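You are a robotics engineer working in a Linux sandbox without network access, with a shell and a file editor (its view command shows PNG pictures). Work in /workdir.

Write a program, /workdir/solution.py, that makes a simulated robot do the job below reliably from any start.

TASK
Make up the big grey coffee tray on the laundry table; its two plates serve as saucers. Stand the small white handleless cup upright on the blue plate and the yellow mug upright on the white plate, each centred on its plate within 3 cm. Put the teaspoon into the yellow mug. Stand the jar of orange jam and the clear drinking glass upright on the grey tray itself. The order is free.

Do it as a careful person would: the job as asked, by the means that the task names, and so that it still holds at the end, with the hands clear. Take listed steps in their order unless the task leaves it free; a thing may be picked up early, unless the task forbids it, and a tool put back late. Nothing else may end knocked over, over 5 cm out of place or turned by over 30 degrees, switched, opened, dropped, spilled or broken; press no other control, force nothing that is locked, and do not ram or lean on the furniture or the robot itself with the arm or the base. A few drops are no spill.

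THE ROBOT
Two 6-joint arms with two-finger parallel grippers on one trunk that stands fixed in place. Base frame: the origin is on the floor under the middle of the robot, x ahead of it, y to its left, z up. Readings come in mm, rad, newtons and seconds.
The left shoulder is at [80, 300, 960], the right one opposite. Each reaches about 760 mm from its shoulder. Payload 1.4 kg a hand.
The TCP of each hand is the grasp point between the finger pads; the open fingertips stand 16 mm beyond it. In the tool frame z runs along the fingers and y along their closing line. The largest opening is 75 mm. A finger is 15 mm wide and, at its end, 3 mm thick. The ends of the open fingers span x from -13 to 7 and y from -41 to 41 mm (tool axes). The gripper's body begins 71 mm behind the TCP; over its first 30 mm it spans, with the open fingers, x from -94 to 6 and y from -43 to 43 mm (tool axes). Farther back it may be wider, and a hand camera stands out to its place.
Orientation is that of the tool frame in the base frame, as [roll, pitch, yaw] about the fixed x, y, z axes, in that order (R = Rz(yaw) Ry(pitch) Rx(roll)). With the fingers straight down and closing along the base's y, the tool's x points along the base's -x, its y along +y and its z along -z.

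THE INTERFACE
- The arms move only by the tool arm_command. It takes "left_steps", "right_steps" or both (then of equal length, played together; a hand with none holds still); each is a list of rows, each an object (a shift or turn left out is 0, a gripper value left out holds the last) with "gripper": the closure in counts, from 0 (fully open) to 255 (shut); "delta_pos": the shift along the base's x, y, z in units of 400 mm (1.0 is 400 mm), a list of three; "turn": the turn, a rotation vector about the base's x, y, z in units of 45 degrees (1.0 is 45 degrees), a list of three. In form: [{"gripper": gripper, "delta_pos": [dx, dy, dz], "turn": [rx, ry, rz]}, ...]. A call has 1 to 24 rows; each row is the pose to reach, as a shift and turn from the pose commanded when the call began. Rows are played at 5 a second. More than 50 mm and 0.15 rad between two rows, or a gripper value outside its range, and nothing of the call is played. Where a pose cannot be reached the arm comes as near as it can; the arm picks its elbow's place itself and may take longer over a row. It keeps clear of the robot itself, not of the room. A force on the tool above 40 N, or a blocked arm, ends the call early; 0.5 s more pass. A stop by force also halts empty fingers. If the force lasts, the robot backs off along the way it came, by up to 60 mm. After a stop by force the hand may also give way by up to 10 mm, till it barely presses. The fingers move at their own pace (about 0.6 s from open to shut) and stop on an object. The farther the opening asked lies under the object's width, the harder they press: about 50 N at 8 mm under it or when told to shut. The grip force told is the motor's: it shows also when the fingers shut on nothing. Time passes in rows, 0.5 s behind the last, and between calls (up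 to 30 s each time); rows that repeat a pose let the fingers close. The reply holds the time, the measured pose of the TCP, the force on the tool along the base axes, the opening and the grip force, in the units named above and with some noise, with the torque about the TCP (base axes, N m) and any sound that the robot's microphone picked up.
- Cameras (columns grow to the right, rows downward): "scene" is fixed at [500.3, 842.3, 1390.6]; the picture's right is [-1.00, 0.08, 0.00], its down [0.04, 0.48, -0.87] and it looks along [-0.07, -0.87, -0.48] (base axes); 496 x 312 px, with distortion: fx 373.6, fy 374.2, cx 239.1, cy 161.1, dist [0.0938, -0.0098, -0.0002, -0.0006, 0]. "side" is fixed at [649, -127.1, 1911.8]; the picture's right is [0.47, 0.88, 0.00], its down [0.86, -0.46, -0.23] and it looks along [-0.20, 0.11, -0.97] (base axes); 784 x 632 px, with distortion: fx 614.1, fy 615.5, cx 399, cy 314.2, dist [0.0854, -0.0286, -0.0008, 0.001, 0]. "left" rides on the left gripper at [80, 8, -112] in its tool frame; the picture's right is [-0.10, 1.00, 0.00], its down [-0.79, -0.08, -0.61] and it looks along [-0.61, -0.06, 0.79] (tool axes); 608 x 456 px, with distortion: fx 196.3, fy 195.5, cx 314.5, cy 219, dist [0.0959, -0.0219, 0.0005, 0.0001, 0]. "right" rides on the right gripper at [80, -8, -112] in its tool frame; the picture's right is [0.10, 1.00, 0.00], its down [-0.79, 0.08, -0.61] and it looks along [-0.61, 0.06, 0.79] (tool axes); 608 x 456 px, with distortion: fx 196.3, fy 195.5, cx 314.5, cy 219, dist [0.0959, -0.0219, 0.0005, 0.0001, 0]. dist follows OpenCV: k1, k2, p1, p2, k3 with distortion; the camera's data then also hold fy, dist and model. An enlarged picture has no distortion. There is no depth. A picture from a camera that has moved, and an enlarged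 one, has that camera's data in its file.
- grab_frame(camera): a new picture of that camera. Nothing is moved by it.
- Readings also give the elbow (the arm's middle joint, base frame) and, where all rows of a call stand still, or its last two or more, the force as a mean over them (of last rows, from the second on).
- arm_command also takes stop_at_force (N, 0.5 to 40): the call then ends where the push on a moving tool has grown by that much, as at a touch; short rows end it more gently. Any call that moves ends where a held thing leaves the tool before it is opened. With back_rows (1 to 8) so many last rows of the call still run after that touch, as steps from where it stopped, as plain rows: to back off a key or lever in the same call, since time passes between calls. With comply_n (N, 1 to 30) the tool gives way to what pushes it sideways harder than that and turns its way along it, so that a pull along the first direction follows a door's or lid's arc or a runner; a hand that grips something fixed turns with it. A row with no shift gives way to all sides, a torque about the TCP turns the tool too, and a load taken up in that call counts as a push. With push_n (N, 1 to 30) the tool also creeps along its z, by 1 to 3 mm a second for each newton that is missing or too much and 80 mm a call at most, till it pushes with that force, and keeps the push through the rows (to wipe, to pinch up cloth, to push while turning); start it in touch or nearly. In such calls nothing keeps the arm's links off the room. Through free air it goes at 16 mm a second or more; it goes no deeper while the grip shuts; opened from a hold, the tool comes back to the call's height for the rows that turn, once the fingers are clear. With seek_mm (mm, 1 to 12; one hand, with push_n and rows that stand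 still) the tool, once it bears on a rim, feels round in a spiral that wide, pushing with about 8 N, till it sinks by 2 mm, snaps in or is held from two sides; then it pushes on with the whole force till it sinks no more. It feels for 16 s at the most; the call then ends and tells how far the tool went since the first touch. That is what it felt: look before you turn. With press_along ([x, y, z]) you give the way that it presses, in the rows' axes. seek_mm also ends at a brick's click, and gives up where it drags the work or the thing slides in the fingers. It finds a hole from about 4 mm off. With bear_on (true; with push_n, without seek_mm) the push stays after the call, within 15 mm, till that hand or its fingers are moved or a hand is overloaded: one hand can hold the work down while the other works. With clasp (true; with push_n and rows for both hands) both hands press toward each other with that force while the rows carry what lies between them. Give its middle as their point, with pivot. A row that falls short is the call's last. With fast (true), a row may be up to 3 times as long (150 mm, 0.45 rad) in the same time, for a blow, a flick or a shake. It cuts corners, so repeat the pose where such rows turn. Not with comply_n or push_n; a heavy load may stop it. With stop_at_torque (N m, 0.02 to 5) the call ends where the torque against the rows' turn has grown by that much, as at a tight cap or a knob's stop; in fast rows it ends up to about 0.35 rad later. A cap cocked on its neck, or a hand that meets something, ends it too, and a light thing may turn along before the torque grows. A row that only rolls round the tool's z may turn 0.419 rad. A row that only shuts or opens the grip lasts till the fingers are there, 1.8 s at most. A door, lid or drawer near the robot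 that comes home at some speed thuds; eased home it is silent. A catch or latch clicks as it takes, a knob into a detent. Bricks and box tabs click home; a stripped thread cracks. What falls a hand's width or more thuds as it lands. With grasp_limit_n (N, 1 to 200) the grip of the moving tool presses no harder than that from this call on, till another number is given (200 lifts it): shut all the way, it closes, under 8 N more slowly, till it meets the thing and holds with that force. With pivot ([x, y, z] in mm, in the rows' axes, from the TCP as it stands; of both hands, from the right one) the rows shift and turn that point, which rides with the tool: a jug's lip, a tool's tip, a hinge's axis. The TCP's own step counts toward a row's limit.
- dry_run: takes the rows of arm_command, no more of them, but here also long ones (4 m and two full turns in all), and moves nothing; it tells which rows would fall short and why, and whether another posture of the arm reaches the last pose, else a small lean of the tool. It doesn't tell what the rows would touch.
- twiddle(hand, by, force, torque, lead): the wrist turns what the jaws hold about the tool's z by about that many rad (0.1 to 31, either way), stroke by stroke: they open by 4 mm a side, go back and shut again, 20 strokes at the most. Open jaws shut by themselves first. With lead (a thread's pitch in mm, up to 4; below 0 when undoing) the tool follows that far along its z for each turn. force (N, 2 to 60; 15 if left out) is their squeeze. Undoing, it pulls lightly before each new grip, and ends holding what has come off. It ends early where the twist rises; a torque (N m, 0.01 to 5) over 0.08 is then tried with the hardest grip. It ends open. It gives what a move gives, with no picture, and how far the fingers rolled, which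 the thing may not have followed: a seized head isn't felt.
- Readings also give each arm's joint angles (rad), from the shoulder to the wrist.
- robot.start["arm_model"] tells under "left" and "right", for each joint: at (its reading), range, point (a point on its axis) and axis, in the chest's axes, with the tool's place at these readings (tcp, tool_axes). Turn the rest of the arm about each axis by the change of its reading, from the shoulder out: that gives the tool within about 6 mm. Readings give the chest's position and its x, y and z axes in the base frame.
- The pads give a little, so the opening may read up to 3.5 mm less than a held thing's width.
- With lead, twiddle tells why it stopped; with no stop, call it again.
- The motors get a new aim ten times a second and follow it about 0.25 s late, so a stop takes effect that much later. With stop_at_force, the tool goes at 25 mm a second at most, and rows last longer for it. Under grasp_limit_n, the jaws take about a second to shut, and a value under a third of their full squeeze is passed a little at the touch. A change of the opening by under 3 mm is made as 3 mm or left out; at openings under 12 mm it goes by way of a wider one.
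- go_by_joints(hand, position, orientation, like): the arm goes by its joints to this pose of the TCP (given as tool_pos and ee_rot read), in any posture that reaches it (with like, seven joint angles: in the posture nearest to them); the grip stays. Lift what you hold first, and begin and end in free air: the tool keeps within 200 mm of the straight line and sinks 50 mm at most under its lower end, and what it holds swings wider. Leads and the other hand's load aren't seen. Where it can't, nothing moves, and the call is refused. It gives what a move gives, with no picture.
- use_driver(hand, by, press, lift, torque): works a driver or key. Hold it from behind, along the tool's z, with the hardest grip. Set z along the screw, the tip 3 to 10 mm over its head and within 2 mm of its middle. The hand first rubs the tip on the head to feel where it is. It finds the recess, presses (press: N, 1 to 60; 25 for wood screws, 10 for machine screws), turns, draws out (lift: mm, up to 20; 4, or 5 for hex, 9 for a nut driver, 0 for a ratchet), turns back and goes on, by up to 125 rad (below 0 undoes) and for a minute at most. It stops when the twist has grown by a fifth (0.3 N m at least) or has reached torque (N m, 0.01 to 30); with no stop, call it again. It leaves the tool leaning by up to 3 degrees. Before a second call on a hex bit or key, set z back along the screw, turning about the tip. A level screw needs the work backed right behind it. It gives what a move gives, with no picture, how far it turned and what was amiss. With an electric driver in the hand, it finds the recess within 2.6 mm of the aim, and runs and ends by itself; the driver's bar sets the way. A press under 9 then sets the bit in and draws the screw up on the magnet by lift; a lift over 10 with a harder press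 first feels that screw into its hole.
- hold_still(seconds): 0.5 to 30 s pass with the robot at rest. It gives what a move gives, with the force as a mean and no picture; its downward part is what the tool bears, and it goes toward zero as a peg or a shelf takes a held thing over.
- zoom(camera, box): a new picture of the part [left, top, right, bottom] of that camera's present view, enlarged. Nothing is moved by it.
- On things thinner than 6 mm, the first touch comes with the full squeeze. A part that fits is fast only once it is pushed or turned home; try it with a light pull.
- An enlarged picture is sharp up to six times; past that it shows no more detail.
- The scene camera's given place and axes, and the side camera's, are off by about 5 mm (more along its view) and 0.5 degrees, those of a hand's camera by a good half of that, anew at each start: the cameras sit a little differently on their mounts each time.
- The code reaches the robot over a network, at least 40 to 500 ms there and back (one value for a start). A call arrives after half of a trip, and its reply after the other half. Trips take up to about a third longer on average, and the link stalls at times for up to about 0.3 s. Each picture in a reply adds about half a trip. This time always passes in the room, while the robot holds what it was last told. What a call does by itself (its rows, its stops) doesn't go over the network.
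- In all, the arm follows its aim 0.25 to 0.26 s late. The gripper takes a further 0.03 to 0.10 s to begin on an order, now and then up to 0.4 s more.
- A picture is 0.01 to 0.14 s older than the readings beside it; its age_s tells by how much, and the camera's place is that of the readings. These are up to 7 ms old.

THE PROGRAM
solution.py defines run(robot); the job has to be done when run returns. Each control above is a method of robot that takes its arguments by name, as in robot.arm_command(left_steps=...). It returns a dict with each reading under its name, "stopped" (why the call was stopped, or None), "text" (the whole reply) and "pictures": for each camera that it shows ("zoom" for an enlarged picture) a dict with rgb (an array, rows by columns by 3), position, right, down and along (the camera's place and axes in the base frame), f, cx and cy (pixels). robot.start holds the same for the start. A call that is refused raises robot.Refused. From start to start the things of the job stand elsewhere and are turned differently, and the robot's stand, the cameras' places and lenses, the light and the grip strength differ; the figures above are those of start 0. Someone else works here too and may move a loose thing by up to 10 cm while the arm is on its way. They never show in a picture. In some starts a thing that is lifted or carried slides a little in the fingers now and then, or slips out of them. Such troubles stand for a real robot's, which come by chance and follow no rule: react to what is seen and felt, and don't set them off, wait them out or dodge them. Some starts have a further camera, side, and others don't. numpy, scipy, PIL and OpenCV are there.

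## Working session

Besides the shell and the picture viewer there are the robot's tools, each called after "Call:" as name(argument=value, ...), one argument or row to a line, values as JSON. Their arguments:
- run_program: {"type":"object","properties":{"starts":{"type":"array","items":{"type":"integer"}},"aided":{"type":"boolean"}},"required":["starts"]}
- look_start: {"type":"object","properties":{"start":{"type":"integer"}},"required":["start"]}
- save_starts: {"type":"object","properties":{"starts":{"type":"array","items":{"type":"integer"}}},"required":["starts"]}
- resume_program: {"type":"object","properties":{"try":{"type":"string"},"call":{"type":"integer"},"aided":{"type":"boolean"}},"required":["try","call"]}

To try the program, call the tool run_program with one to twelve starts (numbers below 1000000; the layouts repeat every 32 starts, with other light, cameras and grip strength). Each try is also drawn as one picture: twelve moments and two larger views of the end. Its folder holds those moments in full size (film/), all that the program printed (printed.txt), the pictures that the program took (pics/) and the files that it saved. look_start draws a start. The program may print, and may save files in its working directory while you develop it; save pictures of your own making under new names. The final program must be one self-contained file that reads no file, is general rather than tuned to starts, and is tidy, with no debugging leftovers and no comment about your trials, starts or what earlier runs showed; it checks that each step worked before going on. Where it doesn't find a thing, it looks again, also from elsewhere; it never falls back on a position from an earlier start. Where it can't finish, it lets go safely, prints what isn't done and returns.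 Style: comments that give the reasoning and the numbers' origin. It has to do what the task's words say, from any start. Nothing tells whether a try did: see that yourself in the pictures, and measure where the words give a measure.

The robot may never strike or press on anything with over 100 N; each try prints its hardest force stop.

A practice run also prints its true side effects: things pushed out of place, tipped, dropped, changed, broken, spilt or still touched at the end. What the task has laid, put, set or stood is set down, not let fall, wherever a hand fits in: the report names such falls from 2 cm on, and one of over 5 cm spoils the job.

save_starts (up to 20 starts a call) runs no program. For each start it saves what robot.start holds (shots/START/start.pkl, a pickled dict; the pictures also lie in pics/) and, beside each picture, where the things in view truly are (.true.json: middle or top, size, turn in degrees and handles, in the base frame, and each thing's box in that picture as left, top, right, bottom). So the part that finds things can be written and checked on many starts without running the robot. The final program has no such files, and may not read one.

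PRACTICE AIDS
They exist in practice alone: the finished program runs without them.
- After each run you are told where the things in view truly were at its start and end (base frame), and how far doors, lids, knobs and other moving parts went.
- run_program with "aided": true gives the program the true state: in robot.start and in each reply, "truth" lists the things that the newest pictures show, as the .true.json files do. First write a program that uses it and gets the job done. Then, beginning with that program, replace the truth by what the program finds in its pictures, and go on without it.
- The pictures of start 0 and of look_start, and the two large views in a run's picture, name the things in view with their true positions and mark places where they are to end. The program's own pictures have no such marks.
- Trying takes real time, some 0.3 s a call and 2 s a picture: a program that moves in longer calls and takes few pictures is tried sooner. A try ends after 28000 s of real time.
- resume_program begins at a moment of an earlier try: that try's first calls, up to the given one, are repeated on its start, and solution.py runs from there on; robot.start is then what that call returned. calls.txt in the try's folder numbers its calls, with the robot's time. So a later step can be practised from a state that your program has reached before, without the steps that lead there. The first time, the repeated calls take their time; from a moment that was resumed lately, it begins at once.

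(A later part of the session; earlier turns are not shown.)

Call:
run_program(
  starts=[1,2,3,7,9,13,14,17,18,21,22,44],
  aided=true,
)

```text
start 1: the program ran to its end; ended at 16 s after 20 calls; force stops 0; side effects: none; picture: runs/006_start1/film.png
truly, at the start (base frame, mm): small cup middle [598.0, -457.0, 899.0], turned 134.0 degrees; plate middle [630.0, -166.0, 875.0], turned 90.0 degrees; mug middle [584.0, 392.0, 901.0], turned 90.0 degrees; plate middle [630.0, 46.0, 875.0], turned 90.0 degrees; teaspoon middle [450.0, -60.0, 871.0], turned 90.0 degrees; apricot jam jar middle [410.0, 280.0, 911.0], turned -167.0 degrees; drip tray top [570.0, -60.0, 864.0], turned 90.0 degrees; drinking glass middle [616.0, 225.0, 913.0], turned 5.0 degrees; lid middle [410.0, 280.0, 959.0], turned -167.0 degrees; coin middle [700.0, -470.0, 861.0], turned 90.0 degrees; brass bangle middle [720.0, 495.0, 870.0], turned 90.0 degrees; thread drawer middle [623.0, 540.0, 668.0], slid to 0.0 (shut 0.0, open 368.0); denim patch middle [733.0, 352.0, 861.0], its own corners [[673.0, 438.0, 862.0], [662.0, 280.0, 862.0], [789.0, 268.0, 863.0], [800.0, 426.0, 861.0]], 100% lying open; notions tray middle [720.0, 520.0, 880.0], turned -90.0 degrees; peg drawer middle [623.0, -600.0, 668.0], slid to 0.0 (shut 0.0, open 368.0); rolled sports sock pair middle [712.0, -347.0, 883.0]
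truly, at the end (base frame, mm): small cup middle [598.0, -457.0, 899.0], turned 134.0 degrees; plate middle [630.0, -166.0, 875.0], turned 90.0 degrees; mug middle [584.0, 392.0, 901.0], turned 90.0 degrees; plate middle [630.0, 46.0, 875.0], turned 90.0 degrees; teaspoon middle [450.0, -60.0, 871.0], turned 90.0 degrees; apricot jam jar middle [410.0, 280.0, 911.0], turned -167.0 degrees; drip tray top [570.0, -60.0, 864.0], turned 90.0 degrees; drinking glass middle [616.0, 225.0, 913.0], turned 5.0 degrees; lid middle [410.0, 280.0, 959.0], turned -167.0 degrees
truly, parts that move: thread drawer slides from 0 (shut) to 368 (open) mm: 0 at the start, 0 to 0 on the way, 0 at the end; peg drawer slides from 0 (shut) to 368 (open) mm: 0 at the start, 0 to 0 on the way, 0 at the end

start 2: the program ran to its end; ended at 9 s after 20 calls; force stops 0; side effects: none; picture: runs/006_start2/film.png
truly, at the start (base frame, mm): small cup middle [469.0, -483.0, 899.0], turned 88.0 degrees; plate middle [530.0, -216.0, 875.0], turned 90.0 degrees; mug middle [488.0, 376.0, 901.0], turned 90.0 degrees; plate middle [530.0, -4.0, 875.0], turned 90.0 degrees; teaspoon middle [350.0, -110.0, 871.0], turned 90.0 degrees; apricot jam jar middle [347.0, 199.0, 911.0], turned 132.0 degrees; drip tray top [470.0, -110.0, 864.0], turned 90.0 degrees; drinking glass middle [471.0, 238.0, 913.0], turned -51.0 degrees; lid middle [347.0, 199.0, 959.0], turned 132.0 degrees; denim patch middle [633.0, 302.0, 861.0], its own corners [[573.0, 388.0, 862.0], [562.0, 230.0, 862.0], [689.0, 218.0, 863.0], [700.0, 376.0, 861.0]], 100% lying open; coin middle [600.0, -520.0, 861.0], turned 90.0 degrees; brass bangle middle [620.0, 445.0, 870.0], turned 90.0 degrees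; rolled sports sock pair middle [612.0, -397.0, 883.0]; notions tray middle [620.0, 470.0, 880.0], turned -90.0 degrees; thread drawer middle [523.0, 490.0, 668.0], slid to 0.0 (shut 0.0, open 368.0); peg drawer middle [523.0, -650.0, 668.0], slid to 0.0 (shut 0.0, open 368.0)
truly, at the end (base frame, mm): small cup middle [469.0, -483.0, 899.0], turned 88.0 degrees; plate middle [530.0, -216.0, 875.0], turned 90.0 degrees; mug middle [488.0, 376.0, 901.0], turned 90.0 degrees; plate middle [530.0, -4.0, 875.0], turned 90.0 degrees; teaspoon middle [350.0, -110.0, 871.0], turned 90.0 degrees; apricot jam jar middle [347.0, 199.0, 911.0], turned 132.0 degrees; drip tray top [470.0, -110.0, 864.0], turned 90.0 degrees; drinking glass middle [471.0, 238.0, 913.0], turned -51.0 degrees; lid middle [347.0, 199.0, 959.0], turned 132.0 degrees; drip tray middle [470.0, -110.0, 869.0], turned 90.0 degrees
truly, parts that move: thread drawer slides from 0 (shut) to 368 (open) mm: 0 at the start, 0 to 0 on the way, 0 at the end; peg drawer slides from 0 (shut) to 368 (open) mm: 0 at the start, 0 to 0 on the way, 0 at the end

start 3: the program ran to its end; ended at 8 s after 20 calls; force stops 0; side effects: none; picture: runs/006_start3/film.png
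truly, at the start (base frame, mm): small cup middle [431.0, -396.0, 899.0], turned -41.0 degrees; plate middle [580.0, -166.0, 875.0], turned 90.0 degrees; mug middle [495.0, 385.0, 901.0], turned 90.0 degrees; plate middle [580.0, 46.0, 875.0], turned 90.0 degrees; teaspoon middle [400.0, -60.0, 871.0], turned 90.0 degrees; apricot jam jar middle [401.0, 257.0, 911.0], turned -3.0 degrees; drip tray top [520.0, -60.0, 864.0], turned 90.0 degrees; drinking glass middle [508.0, 245.0, 913.0], turned 8.0 degrees; lid middle [401.0, 257.0, 959.0], turned -3.0 degrees; coin middle [650.0, -470.0, 861.0], turned 90.0 degrees; rolled sports sock pair middle [662.0, -347.0, 883.0]; thread drawer middle [573.0, 540.0, 668.0], slid to 0.0 (shut 0.0, open 368.0); denim patch middle [683.0, 352.0, 861.0], its own corners [[623.0, 438.0, 862.0], [612.0, 280.0, 862.0], [739.0, 268.0, 863.0], [750.0, 426.0, 861.0]], 100% lying open; peg drawer middle [573.0, -600.0, 668.0], slid to 0.0 (shut 0.0, open 368.0); brass bangle middle [670.0, 495.0, 870.0], turned 90.0 degrees; notions tray middle [670.0, 520.0, 880.0], turned -90.0 degrees
truly, at the end (base frame, mm): small cup middle [431.0, -396.0, 899.0], turned -41.0 degrees; plate middle [580.0, -166.0, 875.0], turned 90.0 degrees; mug middle [495.0, 385.0, 901.0], turned 90.0 degrees; plate middle [580.0, 46.0, 875.0], turned 90.0 degrees; teaspoon middle [400.0, -60.0, 871.0], turned 90.0 degrees; apricot jam jar middle [401.0, 257.0, 911.0], turned -3.0 degrees; drip tray top [520.0, -60.0, 864.0], turned 90.0 degrees; drinking glass middle [508.0, 245.0, 913.0], turned 8.0 degrees; lid middle [401.0, 257.0, 959.0], turned -3.0 degrees; drip tray middle [520.0, -60.0, 869.0], turned 90.0 degrees
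truly, parts that move: thread drawer slides from 0 (shut) to 368 (open) mm: 0 at the start, 0 to 0 on the way, 0 at the end; peg drawer slides from 0 (shut) to 368 (open) mm: 0 at the start, 0 to 0 on the way, 0 at the end

start 7: the program ran to its end; ended at 10 s after 20 calls; force stops 0; side effects: none; picture: runs/006_start7/film.png
truly, at the start (base frame, mm): small cup middle [566.0, -401.0, 899.0], turned 158.0 degrees; plate middle [630.0, -166.0, 875.0], turned 90.0 degrees; mug middle [519.0, 413.0, 901.0], turned 90.0 degrees; plate middle [630.0, 46.0, 875.0], turned 90.0 degrees; teaspoon middle [450.0, -60.0, 871.0], turned 90.0 degrees; apricot jam jar middle [413.0, 253.0, 911.0], turned -111.0 degrees; drip tray top [570.0, -60.0, 864.0], turned 90.0 degrees; drinking glass middle [559.0, 233.0, 913.0], turned 171.0 degrees; lid middle [413.0, 253.0, 959.0], turned -111.0 degrees; brass bangle middle [720.0, 495.0, 870.0], turned 90.0 degrees; coin middle [700.0, -470.0, 861.0], turned 90.0 degrees; thread drawer middle [623.0, 540.0, 668.0], slid to 0.0 (shut 0.0, open 368.0); denim patch middle [733.0, 352.0, 861.0], its own corners [[673.0, 438.0, 862.0], [662.0, 280.0, 862.0], [789.0, 268.0, 863.0], [800.0, 426.0, 861.0]], 100% lying open; notions tray middle [720.0, 520.0, 880.0], turned -90.0 degrees; peg drawer middle [623.0, -600.0, 668.0], slid to 0.0 (shut 0.0, open 368.0); rolled sports sock pair middle [712.0, -347.0, 883.0]
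truly, at the end (base frame, mm): small cup middle [566.0, -401.0, 899.0], turned 158.0 degrees; plate middle [630.0, -166.0, 875.0], turned 90.0 degrees; mug middle [519.0, 413.0, 901.0], turned 90.0 degrees; plate middle [630.0, 46.0, 875.0], turned 90.0 degrees; teaspoon middle [450.0, -60.0, 871.0], turned 90.0 degrees; apricot jam jar middle [413.0, 253.0, 911.0], turned -111.0 degrees; drip tray top [570.0, -60.0, 864.0], turned 90.0 degrees; drinking glass middle [559.0, 233.0, 913.0], turned 171.0 degrees; lid middle [413.0, 253.0, 959.0], turned -111.0 degrees
truly, parts that move: thread drawer slides from 0 (shut) to 368 (open) mm: 0 at the start, 0 to 0 on the way, 0 at the end; peg drawer slides from 0 (shut) to 368 (open) mm: 0 at the start, 0 to 0 on the way, 0 at the end

start 9: the program ran to its end; ended at 10 s after 20 calls; force stops 0; side effects: none; picture: runs/006_start9/film.png
truly, at the start (base frame, mm): small cup middle [450.0, -413.0, 899.0], turned -97.0 degrees; plate middle [580.0, -216.0, 875.0], turned 90.0 degrees; mug middle [564.0, 336.0, 901.0], turned 90.0 degrees; plate middle [580.0, -4.0, 875.0], turned 90.0 degrees; teaspoon middle [400.0, -110.0, 871.0], turned 90.0 degrees; apricot jam jar middle [382.0, 250.0, 911.0], turned -50.0 degrees; drip tray top [520.0, -110.0, 864.0], turned 90.0 degrees; drinking glass middle [490.0, 196.0, 913.0], turned 84.0 degrees; lid middle [382.0, 250.0, 959.0], turned -50.0 degrees; brass bangle middle [670.0, 445.0, 870.0], turned 90.0 degrees; notions tray middle [670.0, 470.0, 880.0], turned -90.0 degrees; thread drawer middle [573.0, 490.0, 668.0], slid to 0.0 (shut 0.0, open 368.0); coin middle [650.0, -520.0, 861.0], turned 90.0 degrees; denim patch middle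 [683.0, 302.0, 861.0], its own corners [[623.0, 388.0, 862.0], [612.0, 230.0, 862.0], [739.0, 218.0, 863.0], [750.0, 376.0, 861.0]], 100% lying open; peg drawer middle [573.0, -650.0, 668.0], slid to 0.0 (shut 0.0, open 368.0); steel bobbin middle [670.0, 590.0, 869.0], turned -90.0 degrees
truly, at the end (base frame, mm): small cup middle [450.0, -413.0, 899.0], turned -97.0 degrees; plate middle [580.0, -216.0, 875.0], turned 90.0 degrees; mug middle [564.0, 336.0, 901.0], turned 90.0 degrees; plate middle [580.0, -4.0, 875.0], turned 90.0 degrees; teaspoon middle [400.0, -110.0, 871.0], turned 90.0 degrees; apricot jam jar middle [382.0, 250.0, 911.0], turned -50.0 degrees; drip tray top [520.0, -110.0, 864.0], turned 90.0 degrees; drinking glass middle [490.0, 196.0, 913.0], turned 84.0 degrees; lid middle [382.0, 250.0, 959.0], turned -50.0 degrees; drip tray middle [520.0, -110.0, 869.0], turned 90.0 degrees
truly, parts that move: thread drawer slides from 0 (shut) to 368 (open) mm: 0 at the start, 0 to 0 on the way, 0 at the end; peg drawer slides from 0 (shut) to 368 (open) mm: 0 at the start, 0 to 0 on the way, 0 at the end

start 13: the program ran to its end; ended at 19 s after 20 calls; force stops 0; side effects: none; picture: runs/006_start13/film.png
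truly, at the start (base frame, mm): small cup middle [448.0, -442.0, 899.0], turned -93.0 degrees; plate middle [580.0, -216.0, 875.0], turned 90.0 degrees; mug middle [535.0, 435.0, 901.0], turned 90.0 degrees; plate middle [580.0, -4.0, 875.0], turned 90.0 degrees; teaspoon middle [400.0, -110.0, 871.0], turned 90.0 degrees; apricot jam jar middle [396.0, 266.0, 911.0], turned 26.0 degrees; drip tray top [520.0, -110.0, 864.0], turned 90.0 degrees; drinking glass middle [520.0, 170.0, 913.0], turned 90.0 degrees; lid middle [396.0, 266.0, 959.0], turned 25.0 degrees; denim patch middle [683.0, 302.0, 861.0], its own corners [[623.0, 388.0, 862.0], [612.0, 230.0, 862.0], [739.0, 218.0, 863.0], [750.0, 376.0, 861.0]], 100% lying open; brass bangle middle [670.0, 445.0, 870.0], turned 90.0 degrees; notions tray middle [670.0, 470.0, 880.0], turned -90.0 degrees; thread drawer middle [573.0, 490.0, 668.0], slid to 0.0 (shut 0.0, open 368.0); button blank middle [720.0, 50.0, 862.0], turned 90.0 degrees; steel bobbin middle [670.0, 590.0, 869.0], turned -90.0 degrees; button blank middle [760.0, 60.0, 862.0], turned 90.0 degrees
truly, at the end (base frame, mm): small cup middle [448.0, -442.0, 899.0], turned -93.0 degrees; plate middle [580.0, -216.0, 875.0], turned 90.0 degrees; mug middle [535.0, 435.0, 901.0], turned 90.0 degrees; plate middle [580.0, -4.0, 875.0], turned 90.0 degrees; teaspoon middle [400.0, -110.0, 871.0], turned 90.0 degrees; apricot jam jar middle [396.0, 266.0, 911.0], turned 26.0 degrees; drip tray top [520.0, -110.0, 864.0], turned 90.0 degrees; drinking glass middle [520.0, 170.0, 913.0], turned 90.0 degrees; lid middle [396.0, 266.0, 959.0], turned 25.0 degrees; drip tray middle [520.0, -110.0, 869.0], turned 90.0 degrees
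truly, parts that move: thread drawer slides from 0 (shut) to 368 (open) mm: 0 at the start, 0 to 0 on the way, 0 at the end; peg drawer slides from 0 (shut) to 368 (open) mm: 0 at the start, 0 to 0 on the way, 0 at the end

start 14: the program ran to its end; ended at 14 s after 20 calls; force stops 0; side effects: none; picture: runs/006_start14/film.png
truly, at the start (base frame, mm): small cup middle [582.0, -432.0, 899.0], turned -54.0 degrees; plate middle [630.0, -166.0, 875.0], turned 90.0 degrees; mug middle [594.0, 472.0, 901.0], turned 90.0 degrees; plate middle [630.0, 46.0, 875.0], turned 90.0 degrees; teaspoon middle [450.0, -60.0, 871.0], turned 90.0 degrees; apricot jam jar middle [459.0, 278.0, 911.0], turned -73.0 degrees; drip tray top [570.0, -60.0, 864.0], turned 90.0 degrees; drinking glass middle [570.0, 220.0, 913.0], turned 90.0 degrees; lid middle [459.0, 278.0, 959.0], turned -73.0 degrees; coin middle [700.0, -470.0, 861.0], turned 90.0 degrees; peg drawer middle [623.0, -600.0, 668.0], slid to 0.0 (shut 0.0, open 368.0); rolled sports sock pair middle [712.0, -347.0, 883.0]; denim patch middle [733.0, 352.0, 861.0], its own corners [[673.0, 438.0, 862.0], [662.0, 280.0, 862.0], [789.0, 268.0, 863.0], [800.0, 426.0, 861.0]], 100% lying open; drip tray middle [570.0, -60.0, 869.0], turned 90.0 degrees
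truly, at the end (base frame, mm): small cup middle [582.0, -432.0, 899.0], turned -54.0 degrees; plate middle [630.0, -166.0, 875.0], turned 90.0 degrees; mug middle [594.0, 472.0, 901.0], turned 90.0 degrees; plate middle [630.0, 46.0, 875.0], turned 90.0 degrees; teaspoon middle [450.0, -60.0, 871.0], turned 90.0 degrees; apricot jam jar middle [459.0, 278.0, 911.0], turned -73.0 degrees; drip tray top [570.0, -60.0, 864.0], turned 90.0 degrees; drinking glass middle [570.0, 220.0, 913.0], turned 90.0 degrees; lid middle [459.0, 278.0, 959.0], turned -73.0 degrees
truly, parts that move: peg drawer slides from 0 (shut) to 368 (open) mm: 0 at the start, 0 to 0 on the way, 0 at the end

start 17: the program ran to its end; ended at 8 s after 20 calls; force stops 0; side effects: none; picture: runs/006_start17/film.png
truly, at the start (base frame, mm): small cup middle [564.0, -394.0, 899.0], turned -51.0 degrees; plate middle [630.0, -166.0, 875.0], turned 90.0 degrees; mug middle [567.0, 352.0, 901.0], turned 90.0 degrees; plate middle [630.0, 46.0, 875.0], turned 90.0 degrees; teaspoon middle [450.0, -60.0, 871.0], turned 90.0 degrees; apricot jam jar middle [446.0, 341.0, 911.0], turned 99.0 degrees; drip tray top [570.0, -60.0, 864.0], turned 90.0 degrees; drinking glass middle [570.0, 220.0, 913.0], turned 90.0 degrees; lid middle [446.0, 341.0, 959.0], turned 99.0 degrees; coin middle [700.0, -470.0, 861.0], turned 90.0 degrees; peg drawer middle [623.0, -600.0, 668.0], slid to 0.0 (shut 0.0, open 368.0); rolled sports sock pair middle [712.0, -347.0, 883.0]; denim patch middle [733.0, 352.0, 861.0], its own corners [[673.0, 438.0, 862.0], [662.0, 280.0, 862.0], [789.0, 268.0, 863.0], [800.0, 426.0, 861.0]], 100% lying open; drip tray middle [570.0, -60.0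, 869.0], turned 90.0 degrees
truly, at the end (base frame, mm): small cup middle [564.0, -394.0, 899.0], turned -51.0 degrees; plate middle [630.0, -166.0, 875.0], turned 90.0 degrees; mug middle [567.0, 352.0, 901.0], turned 90.0 degrees; plate middle [630.0, 46.0, 875.0], turned 90.0 degrees; teaspoon middle [450.0, -60.0, 871.0], turned 90.0 degrees; apricot jam jar middle [446.0, 341.0, 911.0], turned 99.0 degrees; drip tray top [570.0, -60.0, 864.0], turned 90.0 degrees; drinking glass middle [570.0, 220.0, 913.0], turned 90.0 degrees; lid middle [446.0, 341.0, 959.0], turned 99.0 degrees
truly, parts that move: peg drawer slides from 0 (shut) to 368 (open) mm: 0 at the start, 0 to 0 on the way, 0 at the end

start 18: the program ran to its end; ended at 11 s after 20 calls; force stops 0; side effects: none; picture: runs/006_start18/film.png
truly, at the start (base frame, mm): small cup middle [539.0, -422.0, 899.0], turned -164.0 degrees; plate middle [580.0, -216.0, 875.0], turned 90.0 degrees; mug middle [466.0, 435.0, 901.0], turned 90.0 degrees; plate middle [580.0, -4.0, 875.0], turned 90.0 degrees; teaspoon middle [400.0, -110.0, 871.0], turned 90.0 degrees; apricot jam jar middle [372.0, 286.0, 911.0], turned -139.0 degrees; drip tray top [520.0, -110.0, 864.0], turned 90.0 degrees; drinking glass middle [497.0, 179.0, 913.0], turned -168.0 degrees; lid middle [372.0, 286.0, 959.0], turned -139.0 degrees; denim patch middle [683.0, 302.0, 861.0], its own corners [[623.0, 388.0, 862.0], [612.0, 230.0, 862.0], [739.0, 218.0, 863.0], [750.0, 376.0, 861.0]], 100% lying open; brass bangle middle [670.0, 445.0, 870.0], turned 90.0 degrees; notions tray middle [670.0, 470.0, 880.0], turned -90.0 degrees; coin middle [650.0, -520.0, 861.0], turned 90.0 degrees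; steel bobbin middle [670.0, 590.0, 869.0], turned -90.0 degrees; rolled sports sock pair middle [662.0, -397.0, 883.0]; button blank middle [720.0, 50.0, 862.0], turned 90.0 degrees
truly, at the end (base frame, mm): small cup middle [539.0, -422.0, 899.0], turned -164.0 degrees; plate middle [580.0, -216.0, 875.0], turned 90.0 degrees; mug middle [466.0, 435.0, 901.0], turned 90.0 degrees; plate middle [580.0, -4.0, 875.0], turned 90.0 degrees; teaspoon middle [400.0, -110.0, 871.0], turned 90.0 degrees; apricot jam jar middle [372.0, 286.0, 911.0], turned -139.0 degrees; drip tray top [520.0, -110.0, 864.0], turned 90.0 degrees; drinking glass middle [497.0, 179.0, 913.0], turned -168.0 degrees; lid middle [372.0, 286.0, 959.0], turned -139.0 degrees; drip tray middle [520.0, -110.0, 869.0], turned 90.0 degrees
truly, parts that move: peg drawer slides from 0 (shut) to 368 (open) mm: 0 at the start, 0 to 0 on the way, 0 at the end

start 21: the program ran to its end; ended at 13 s after 20 calls; force stops 0; side effects: none; picture: runs/006_start21/film.png
truly, at the start (base frame, mm): small cup middle [518.0, -375.0, 899.0], turned -116.0 degrees; plate middle [630.0, -166.0, 875.0], turned 90.0 degrees; mug middle [577.0, 447.0, 901.0], turned 90.0 degrees; plate middle [630.0, 46.0, 875.0], turned 90.0 degrees; teaspoon middle [450.0, -60.0, 871.0], turned 90.0 degrees; apricot jam jar middle [473.0, 366.0, 911.0], turned 167.0 degrees; drip tray top [570.0, -60.0, 864.0], turned 90.0 degrees; drinking glass middle [490.0, 259.0, 913.0], turned 79.0 degrees; lid middle [473.0, 366.0, 959.0], turned 167.0 degrees; coin middle [700.0, -470.0, 861.0], turned 90.0 degrees; peg drawer middle [623.0, -600.0, 668.0], slid to 0.0 (shut 0.0, open 368.0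); rolled sports sock pair middle [712.0, -347.0, 883.0]; denim patch middle [733.0, 352.0, 861.0], its own corners [[673.0, 438.0, 862.0], [662.0, 280.0, 862.0], [789.0, 268.0, 863.0], [800.0, 426.0, 861.0]], 100% lying open; drip tray middle [570.0, -60.0, 869.0], turned 90.0 degrees
truly, at the end (base frame, mm): small cup middle [518.0, -375.0, 899.0], turned -116.0 degrees; plate middle [630.0, -166.0, 875.0], turned 90.0 degrees; mug middle [577.0, 447.0, 901.0], turned 90.0 degrees; plate middle [630.0, 46.0, 875.0], turned 90.0 degrees; teaspoon middle [450.0, -60.0, 871.0], turned 90.0 degrees; apricot jam jar middle [473.0, 366.0, 911.0], turned 167.0 degrees; drip tray top [570.0, -60.0, 864.0], turned 90.0 degrees; drinking glass middle [490.0, 259.0, 913.0], turned 79.0 degrees; lid middle [473.0, 366.0, 959.0], turned 167.0 degrees
truly, parts that move: peg drawer slides from 0 (shut) to 368 (open) mm: 0 at the start, 0 to 0 on the way, 0 at the end

start 22: the program ran to its end; ended at 9 s after 20 calls; force stops 0; side effects: none; picture: runs/006_start22/film.png
truly, at the start (base frame, mm): small cup middle [604.0, -333.0, 899.0], turned 78.0 degrees; plate middle [630.0, -66.0, 875.0], turned 90.0 degrees; mug middle [589.0, 441.0, 901.0], turned 90.0 degrees; plate middle [630.0, 146.0, 875.0], turned 90.0 degrees; teaspoon middle [450.0, 40.0, 871.0], turned 90.0 degrees; apricot jam jar middle [426.0, 412.0, 911.0], turned 83.0 degrees; drip tray top [570.0, 40.0, 864.0], turned 90.0 degrees; drinking glass middle [602.0, 324.0, 913.0], turned 6.0 degrees; lid middle [426.0, 412.0, 959.0], turned 83.0 degrees; coin middle [700.0, -370.0, 861.0], turned 90.0 degrees; rolled sports sock pair middle [712.0, -247.0, 883.0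]; drip tray middle [570.0, 40.0, 869.0], turned 90.0 degrees; peg drawer middle [623.0, -500.0, 668.0], slid to 0.0 (shut 0.0, open 368.0); rolled sports sock pair middle [809.0, -327.0, 884.0]
truly, at the end (base frame, mm): small cup middle [604.0, -333.0, 899.0], turned 78.0 degrees; plate middle [630.0, -66.0, 875.0], turned 90.0 degrees; mug middle [589.0, 441.0, 901.0], turned 90.0 degrees; plate middle [630.0, 146.0, 875.0], turned 90.0 degrees; teaspoon middle [450.0, 40.0, 871.0], turned 90.0 degrees; apricot jam jar middle [426.0, 412.0, 911.0], turned 83.0 degrees; drip tray top [570.0, 40.0, 864.0], turned 90.0 degrees; drinking glass middle [602.0, 324.0, 913.0], turned 6.0 degrees; lid middle [426.0, 412.0, 959.0], turned 83.0 degrees
truly, parts that move: peg drawer slides from 0 (shut) to 368 (open) mm: 0 at the start, 0 to 0 on the way, 0 at the end

start 44: the program ran to its end; ended at 13 s after 20 calls; force stops 0; side effects: none; picture: runs/006_start44/film.png
truly, at the start (base frame, mm): small cup middle [569.0, -479.0, 899.0], turned 131.0 degrees; plate middle [630.0, -166.0, 875.0], turned 90.0 degrees; mug middle [509.0, 456.0, 901.0], turned 90.0 degrees; plate middle [630.0, 46.0, 875.0], turned 90.0 degrees; teaspoon middle [450.0, -60.0, 871.0], turned 90.0 degrees; apricot jam jar middle [443.0, 333.0, 911.0], turned -111.0 degrees; drip tray top [570.0, -60.0, 864.0], turned 90.0 degrees; drinking glass middle [581.0, 236.0, 913.0], turned 89.0 degrees; lid middle [443.0, 333.0, 959.0], turned -111.0 degrees; coin middle [700.0, -470.0, 861.0], turned 90.0 degrees; peg drawer middle [623.0, -600.0, 668.0], slid to 0.0 (shut 0.0, open 368.0); rolled sports sock pair middle [712.0, -347.0, 883.0]; denim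 patch middle [733.0, 352.0, 861.0], its own corners [[673.0, 438.0, 862.0], [662.0, 280.0, 862.0], [789.0, 268.0, 863.0], [800.0, 426.0, 861.0]], 100% lying open; drip tray middle [570.0, -60.0, 869.0], turned 90.0 degrees
truly, at the end (base frame, mm): small cup middle [569.0, -479.0, 899.0], turned 131.0 degrees; plate middle [630.0, -166.0, 875.0], turned 90.0 degrees; mug middle [509.0, 456.0, 901.0], turned 90.0 degrees; plate middle [630.0, 46.0, 875.0], turned 90.0 degrees; teaspoon middle [450.0, -60.0, 871.0], turned 90.0 degrees; apricot jam jar middle [443.0, 333.0, 911.0], turned -111.0 degrees; drip tray top [570.0, -60.0, 864.0], turned 90.0 degrees; drinking glass middle [581.0, 236.0, 913.0], turned 89.0 degrees; lid middle [443.0, 333.0, 959.0], turned -111.0 degrees
truly, parts that move: peg drawer slides from 0 (shut) to 368 (open) mm: 0 at the start, 0 to 0 on the way, 0 at the end
```

```bash
cd /workdir; ls; cat kin.py; cat exp_base.py
```

```text
ba.py
cal005.pkl
err.pkl
exp_base.py
kin.py
mont.py
pics
runs
shots
solution.py
src
start0
t1.py
t2.py
t3.py
t4.py
t5.py
t6.py
t7.py
t8.py
tab.py
tab2.py
v
vis0.py
import numpy as np
from scipy.spatial.transform import Rotation as Rot
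Z=np.array([0,0,1.])
UPPER,FORE,KINK,NECK=264.0,252.2,0.2402,74.0
WRIST=np.array([-44.0,0,-166.3])
LO=np.array([-2.58,-1.535,0.035,-1.535,0.035,-2.059]); HI=np.array([3.01,2.059,3.054,1.535,3.106,2.059])
def rx(a): c,s=np.cos(a),np.sin(a); return np.array([[1,0,0],[0,c,-s],[0,s,c]])
def ry(a): c,s=np.cos(a),np.sin(a); return np.array([[c,0,s],[0,1,0],[-s,0,c]])
def rz(a): c,s=np.cos(a),np.sin(a); return np.array([[c,-s,0],[s,c,0],[0,0,1]])
def fk(q,h,full=False):
    sg=1 if h=='left' else -1
    R=rz(-sg*q[0]); S=np.array([60,300*sg,960.])+R@[20,0,0]
    R=R@ry(q[1]); E=S+R@[0,0,UPPER]
    R=R@ry(q[2]); J=E+R@ry(-KINK)@[0,0,FORE]
    R=R@ry(q[3]); W=J+R@[0,0,NECK]
    R=R@rx(-sg*(q[4]-np.pi/2))@rz(-sg*q[5])
    p=W-R@WRIST
    return (p,R,(S,E,J,W)) if full else (p,R)
def ik(p,R,h):
    sg=1 if h=='left' else -1
    W=p+R@WRIST-[60,300*sg,960.]
    az=np.arctan2(W[1],W[0]); L=rz(-az)@R
    ph=np.arctan2(L[0,2],L[2,2])%(2*np.pi)
    M=ry(-ph)@L
    a=np.arctan2(-M[1,2],M[2,2]); b=np.arctan2(-M[0,1],M[0,0])
    r=np.hypot(W[0],W[1])-20-NECK*np.sin(ph); z=W[2]-NECK*np.cos(ph)
    c=(r*r+z*z-UPPER**2-FORE**2)/(2*UPPER*FORE)
    if abs(c)>1: return None
    e=np.arccos(c); q2=np.arctan2(r,z)-np.arctan2(FORE*np.sin(e),UPPER+FORE*np.cos(e))
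    return np.array([-sg*az,q2,e+KINK,ph-q2-e-KINK,np.pi/2-sg*a,-sg*b])
def slack(p,R,h):
    q=ik(p,R,h)
    if q is None: return -1
    return min((q-LO).min(),(HI-q).min(),q[2]-KINK-0.25)
def orient(az,tilt,roll=0): return rz(az)@ry(np.pi-tilt)@rx(roll)
def J(r,h): return np.delete(np.array(r[h+'_joint angles']),2)
def pose(r,h): return np.array(r[h+'_tool_pos']), Rot.from_euler('xyz',r[h+'_ee_rot']).as_matrix()
import pickle
class Arm:
    def __init__(s,robot,h):
        s.robot,s.h=robot,h; s.r=robot.start; s.p,s.R=pose(s.r,h); s.log=[]
    def rows(s,way,step=35,ang=0.1):
        out=[]; p0,R0=s.p,s.R
        for p,R in way:
            rv=Rot.from_matrix(R@R0.T).as_rotvec()
            n=int(max(np.linalg.norm(p-p0)/step,np.linalg.norm(rv)/ang)+1)
            for i in range(1,n+1): out.append((p0+(p-p0)*i/n,Rot.from_rotvec(rv*i/n).as_matrix()@R0))
            p0,R0=p,R
        return out
    def go(s,*way,step=35,ang=0.1,hold=1,**kw):
        rows=s.rows([(np.array(p,float),R) for p,R in way],step,ang); rows+=[rows[-1]]*hold
        for p,R in rows:
            if slack(p,R,s.h)<0: print('UNREACH',p.round(),ik(p,R,s.h))
        for i in range(0,len(rows),24):
            st=[{'delta_pos':list((p-s.p)/400),'turn':list(Rot.from_matrix(R@s.R.T).as_rotvec()/(np.pi/4))} for p,R in rows[i:i+24]]
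            s.r=s.robot.arm_command(**{s.h+'_steps':st},**kw); s.p,s.R=rows[i:i+24][-1]
            if s.r['stopped'] or 'reach' in s.r['text']: print(s.r['stopped'],[l for l in s.r['text'].split('\n') if 'reach' in l])
            if s.r['stopped']: return s.r
        return s.r
    def grip(s,g,**kw):
        s.r=s.robot.arm_command(**{s.h+'_steps':[{'gripper':g}]},**kw); return s.r
    def snap(s,tag=''):
        g=s.robot.grab_frame(camera=s.h)
        s.log.append(dict(h=s.h,tag=tag,cmd=(s.p,s.R),r={k:v for k,v in s.r.items() if k not in('pictures','text')},pic=g['pictures'][s.h],truth=g.get('truth')))
        return g
    def polar(s,az,r,z,tilt,yaw=0,roll=0):
        sg=1 if s.h=='left' else -1; a=np.radians(az)*sg
        return np.array([60+r*np.cos(a),300*sg+r*np.sin(a),z]),orient(a+np.radians(yaw)*sg,np.radians(tilt),np.radians(roll)*sg)
def proj(c,P):
    d=np.atleast_2d(P)-c['position']; z=d@c['along']; x=d@c['right']/z; y=d@c['down']/z
    k=c.get('dist',np.zeros(5)); r2=x*x+y*y; s=1+k[0]*r2+k[1]*r2*r2
    return np.c_[c['cx']+c['f']*x*s,c['cy']+c['f']*y*s]
def zoom_on(robot,cam,pic,P,rad,log,tag,r=None):
    uv=proj(pic,np.array(P)+rad*np.r_[np.eye(3),-np.eye(3)]); H,W=pic['rgb'].shape[:2]
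    lo=np.maximum(uv.min(0),0); hi=np.minimum(uv.max(0),[W-1,H-1])
    if (hi-lo).min()<10: return
    z=robot.zoom(camera=cam,box=[int(lo[0]),int(lo[1]),int(hi[0]),int(hi[1])])
    log.append(dict(h=cam,tag='z '+tag,pic=z['pictures']['zoom'],r=r,truth=z.get('truth')))
def things(r):
    T={}
    for t in r['truth']:
        if 'centre' in t: T.setdefault(t['name'],[]).append(np.array(t['centre']))
    P=sorted(T['plate'],key=lambda p:p[1])
    return dict(cup=T['small cup'][0],mug=T['mug'][0],jar=T['apricot jam jar'][0],glass=T['drinking glass'][0],spoon=T['teaspoon'][0],blue=P[0],white=P[1])
```

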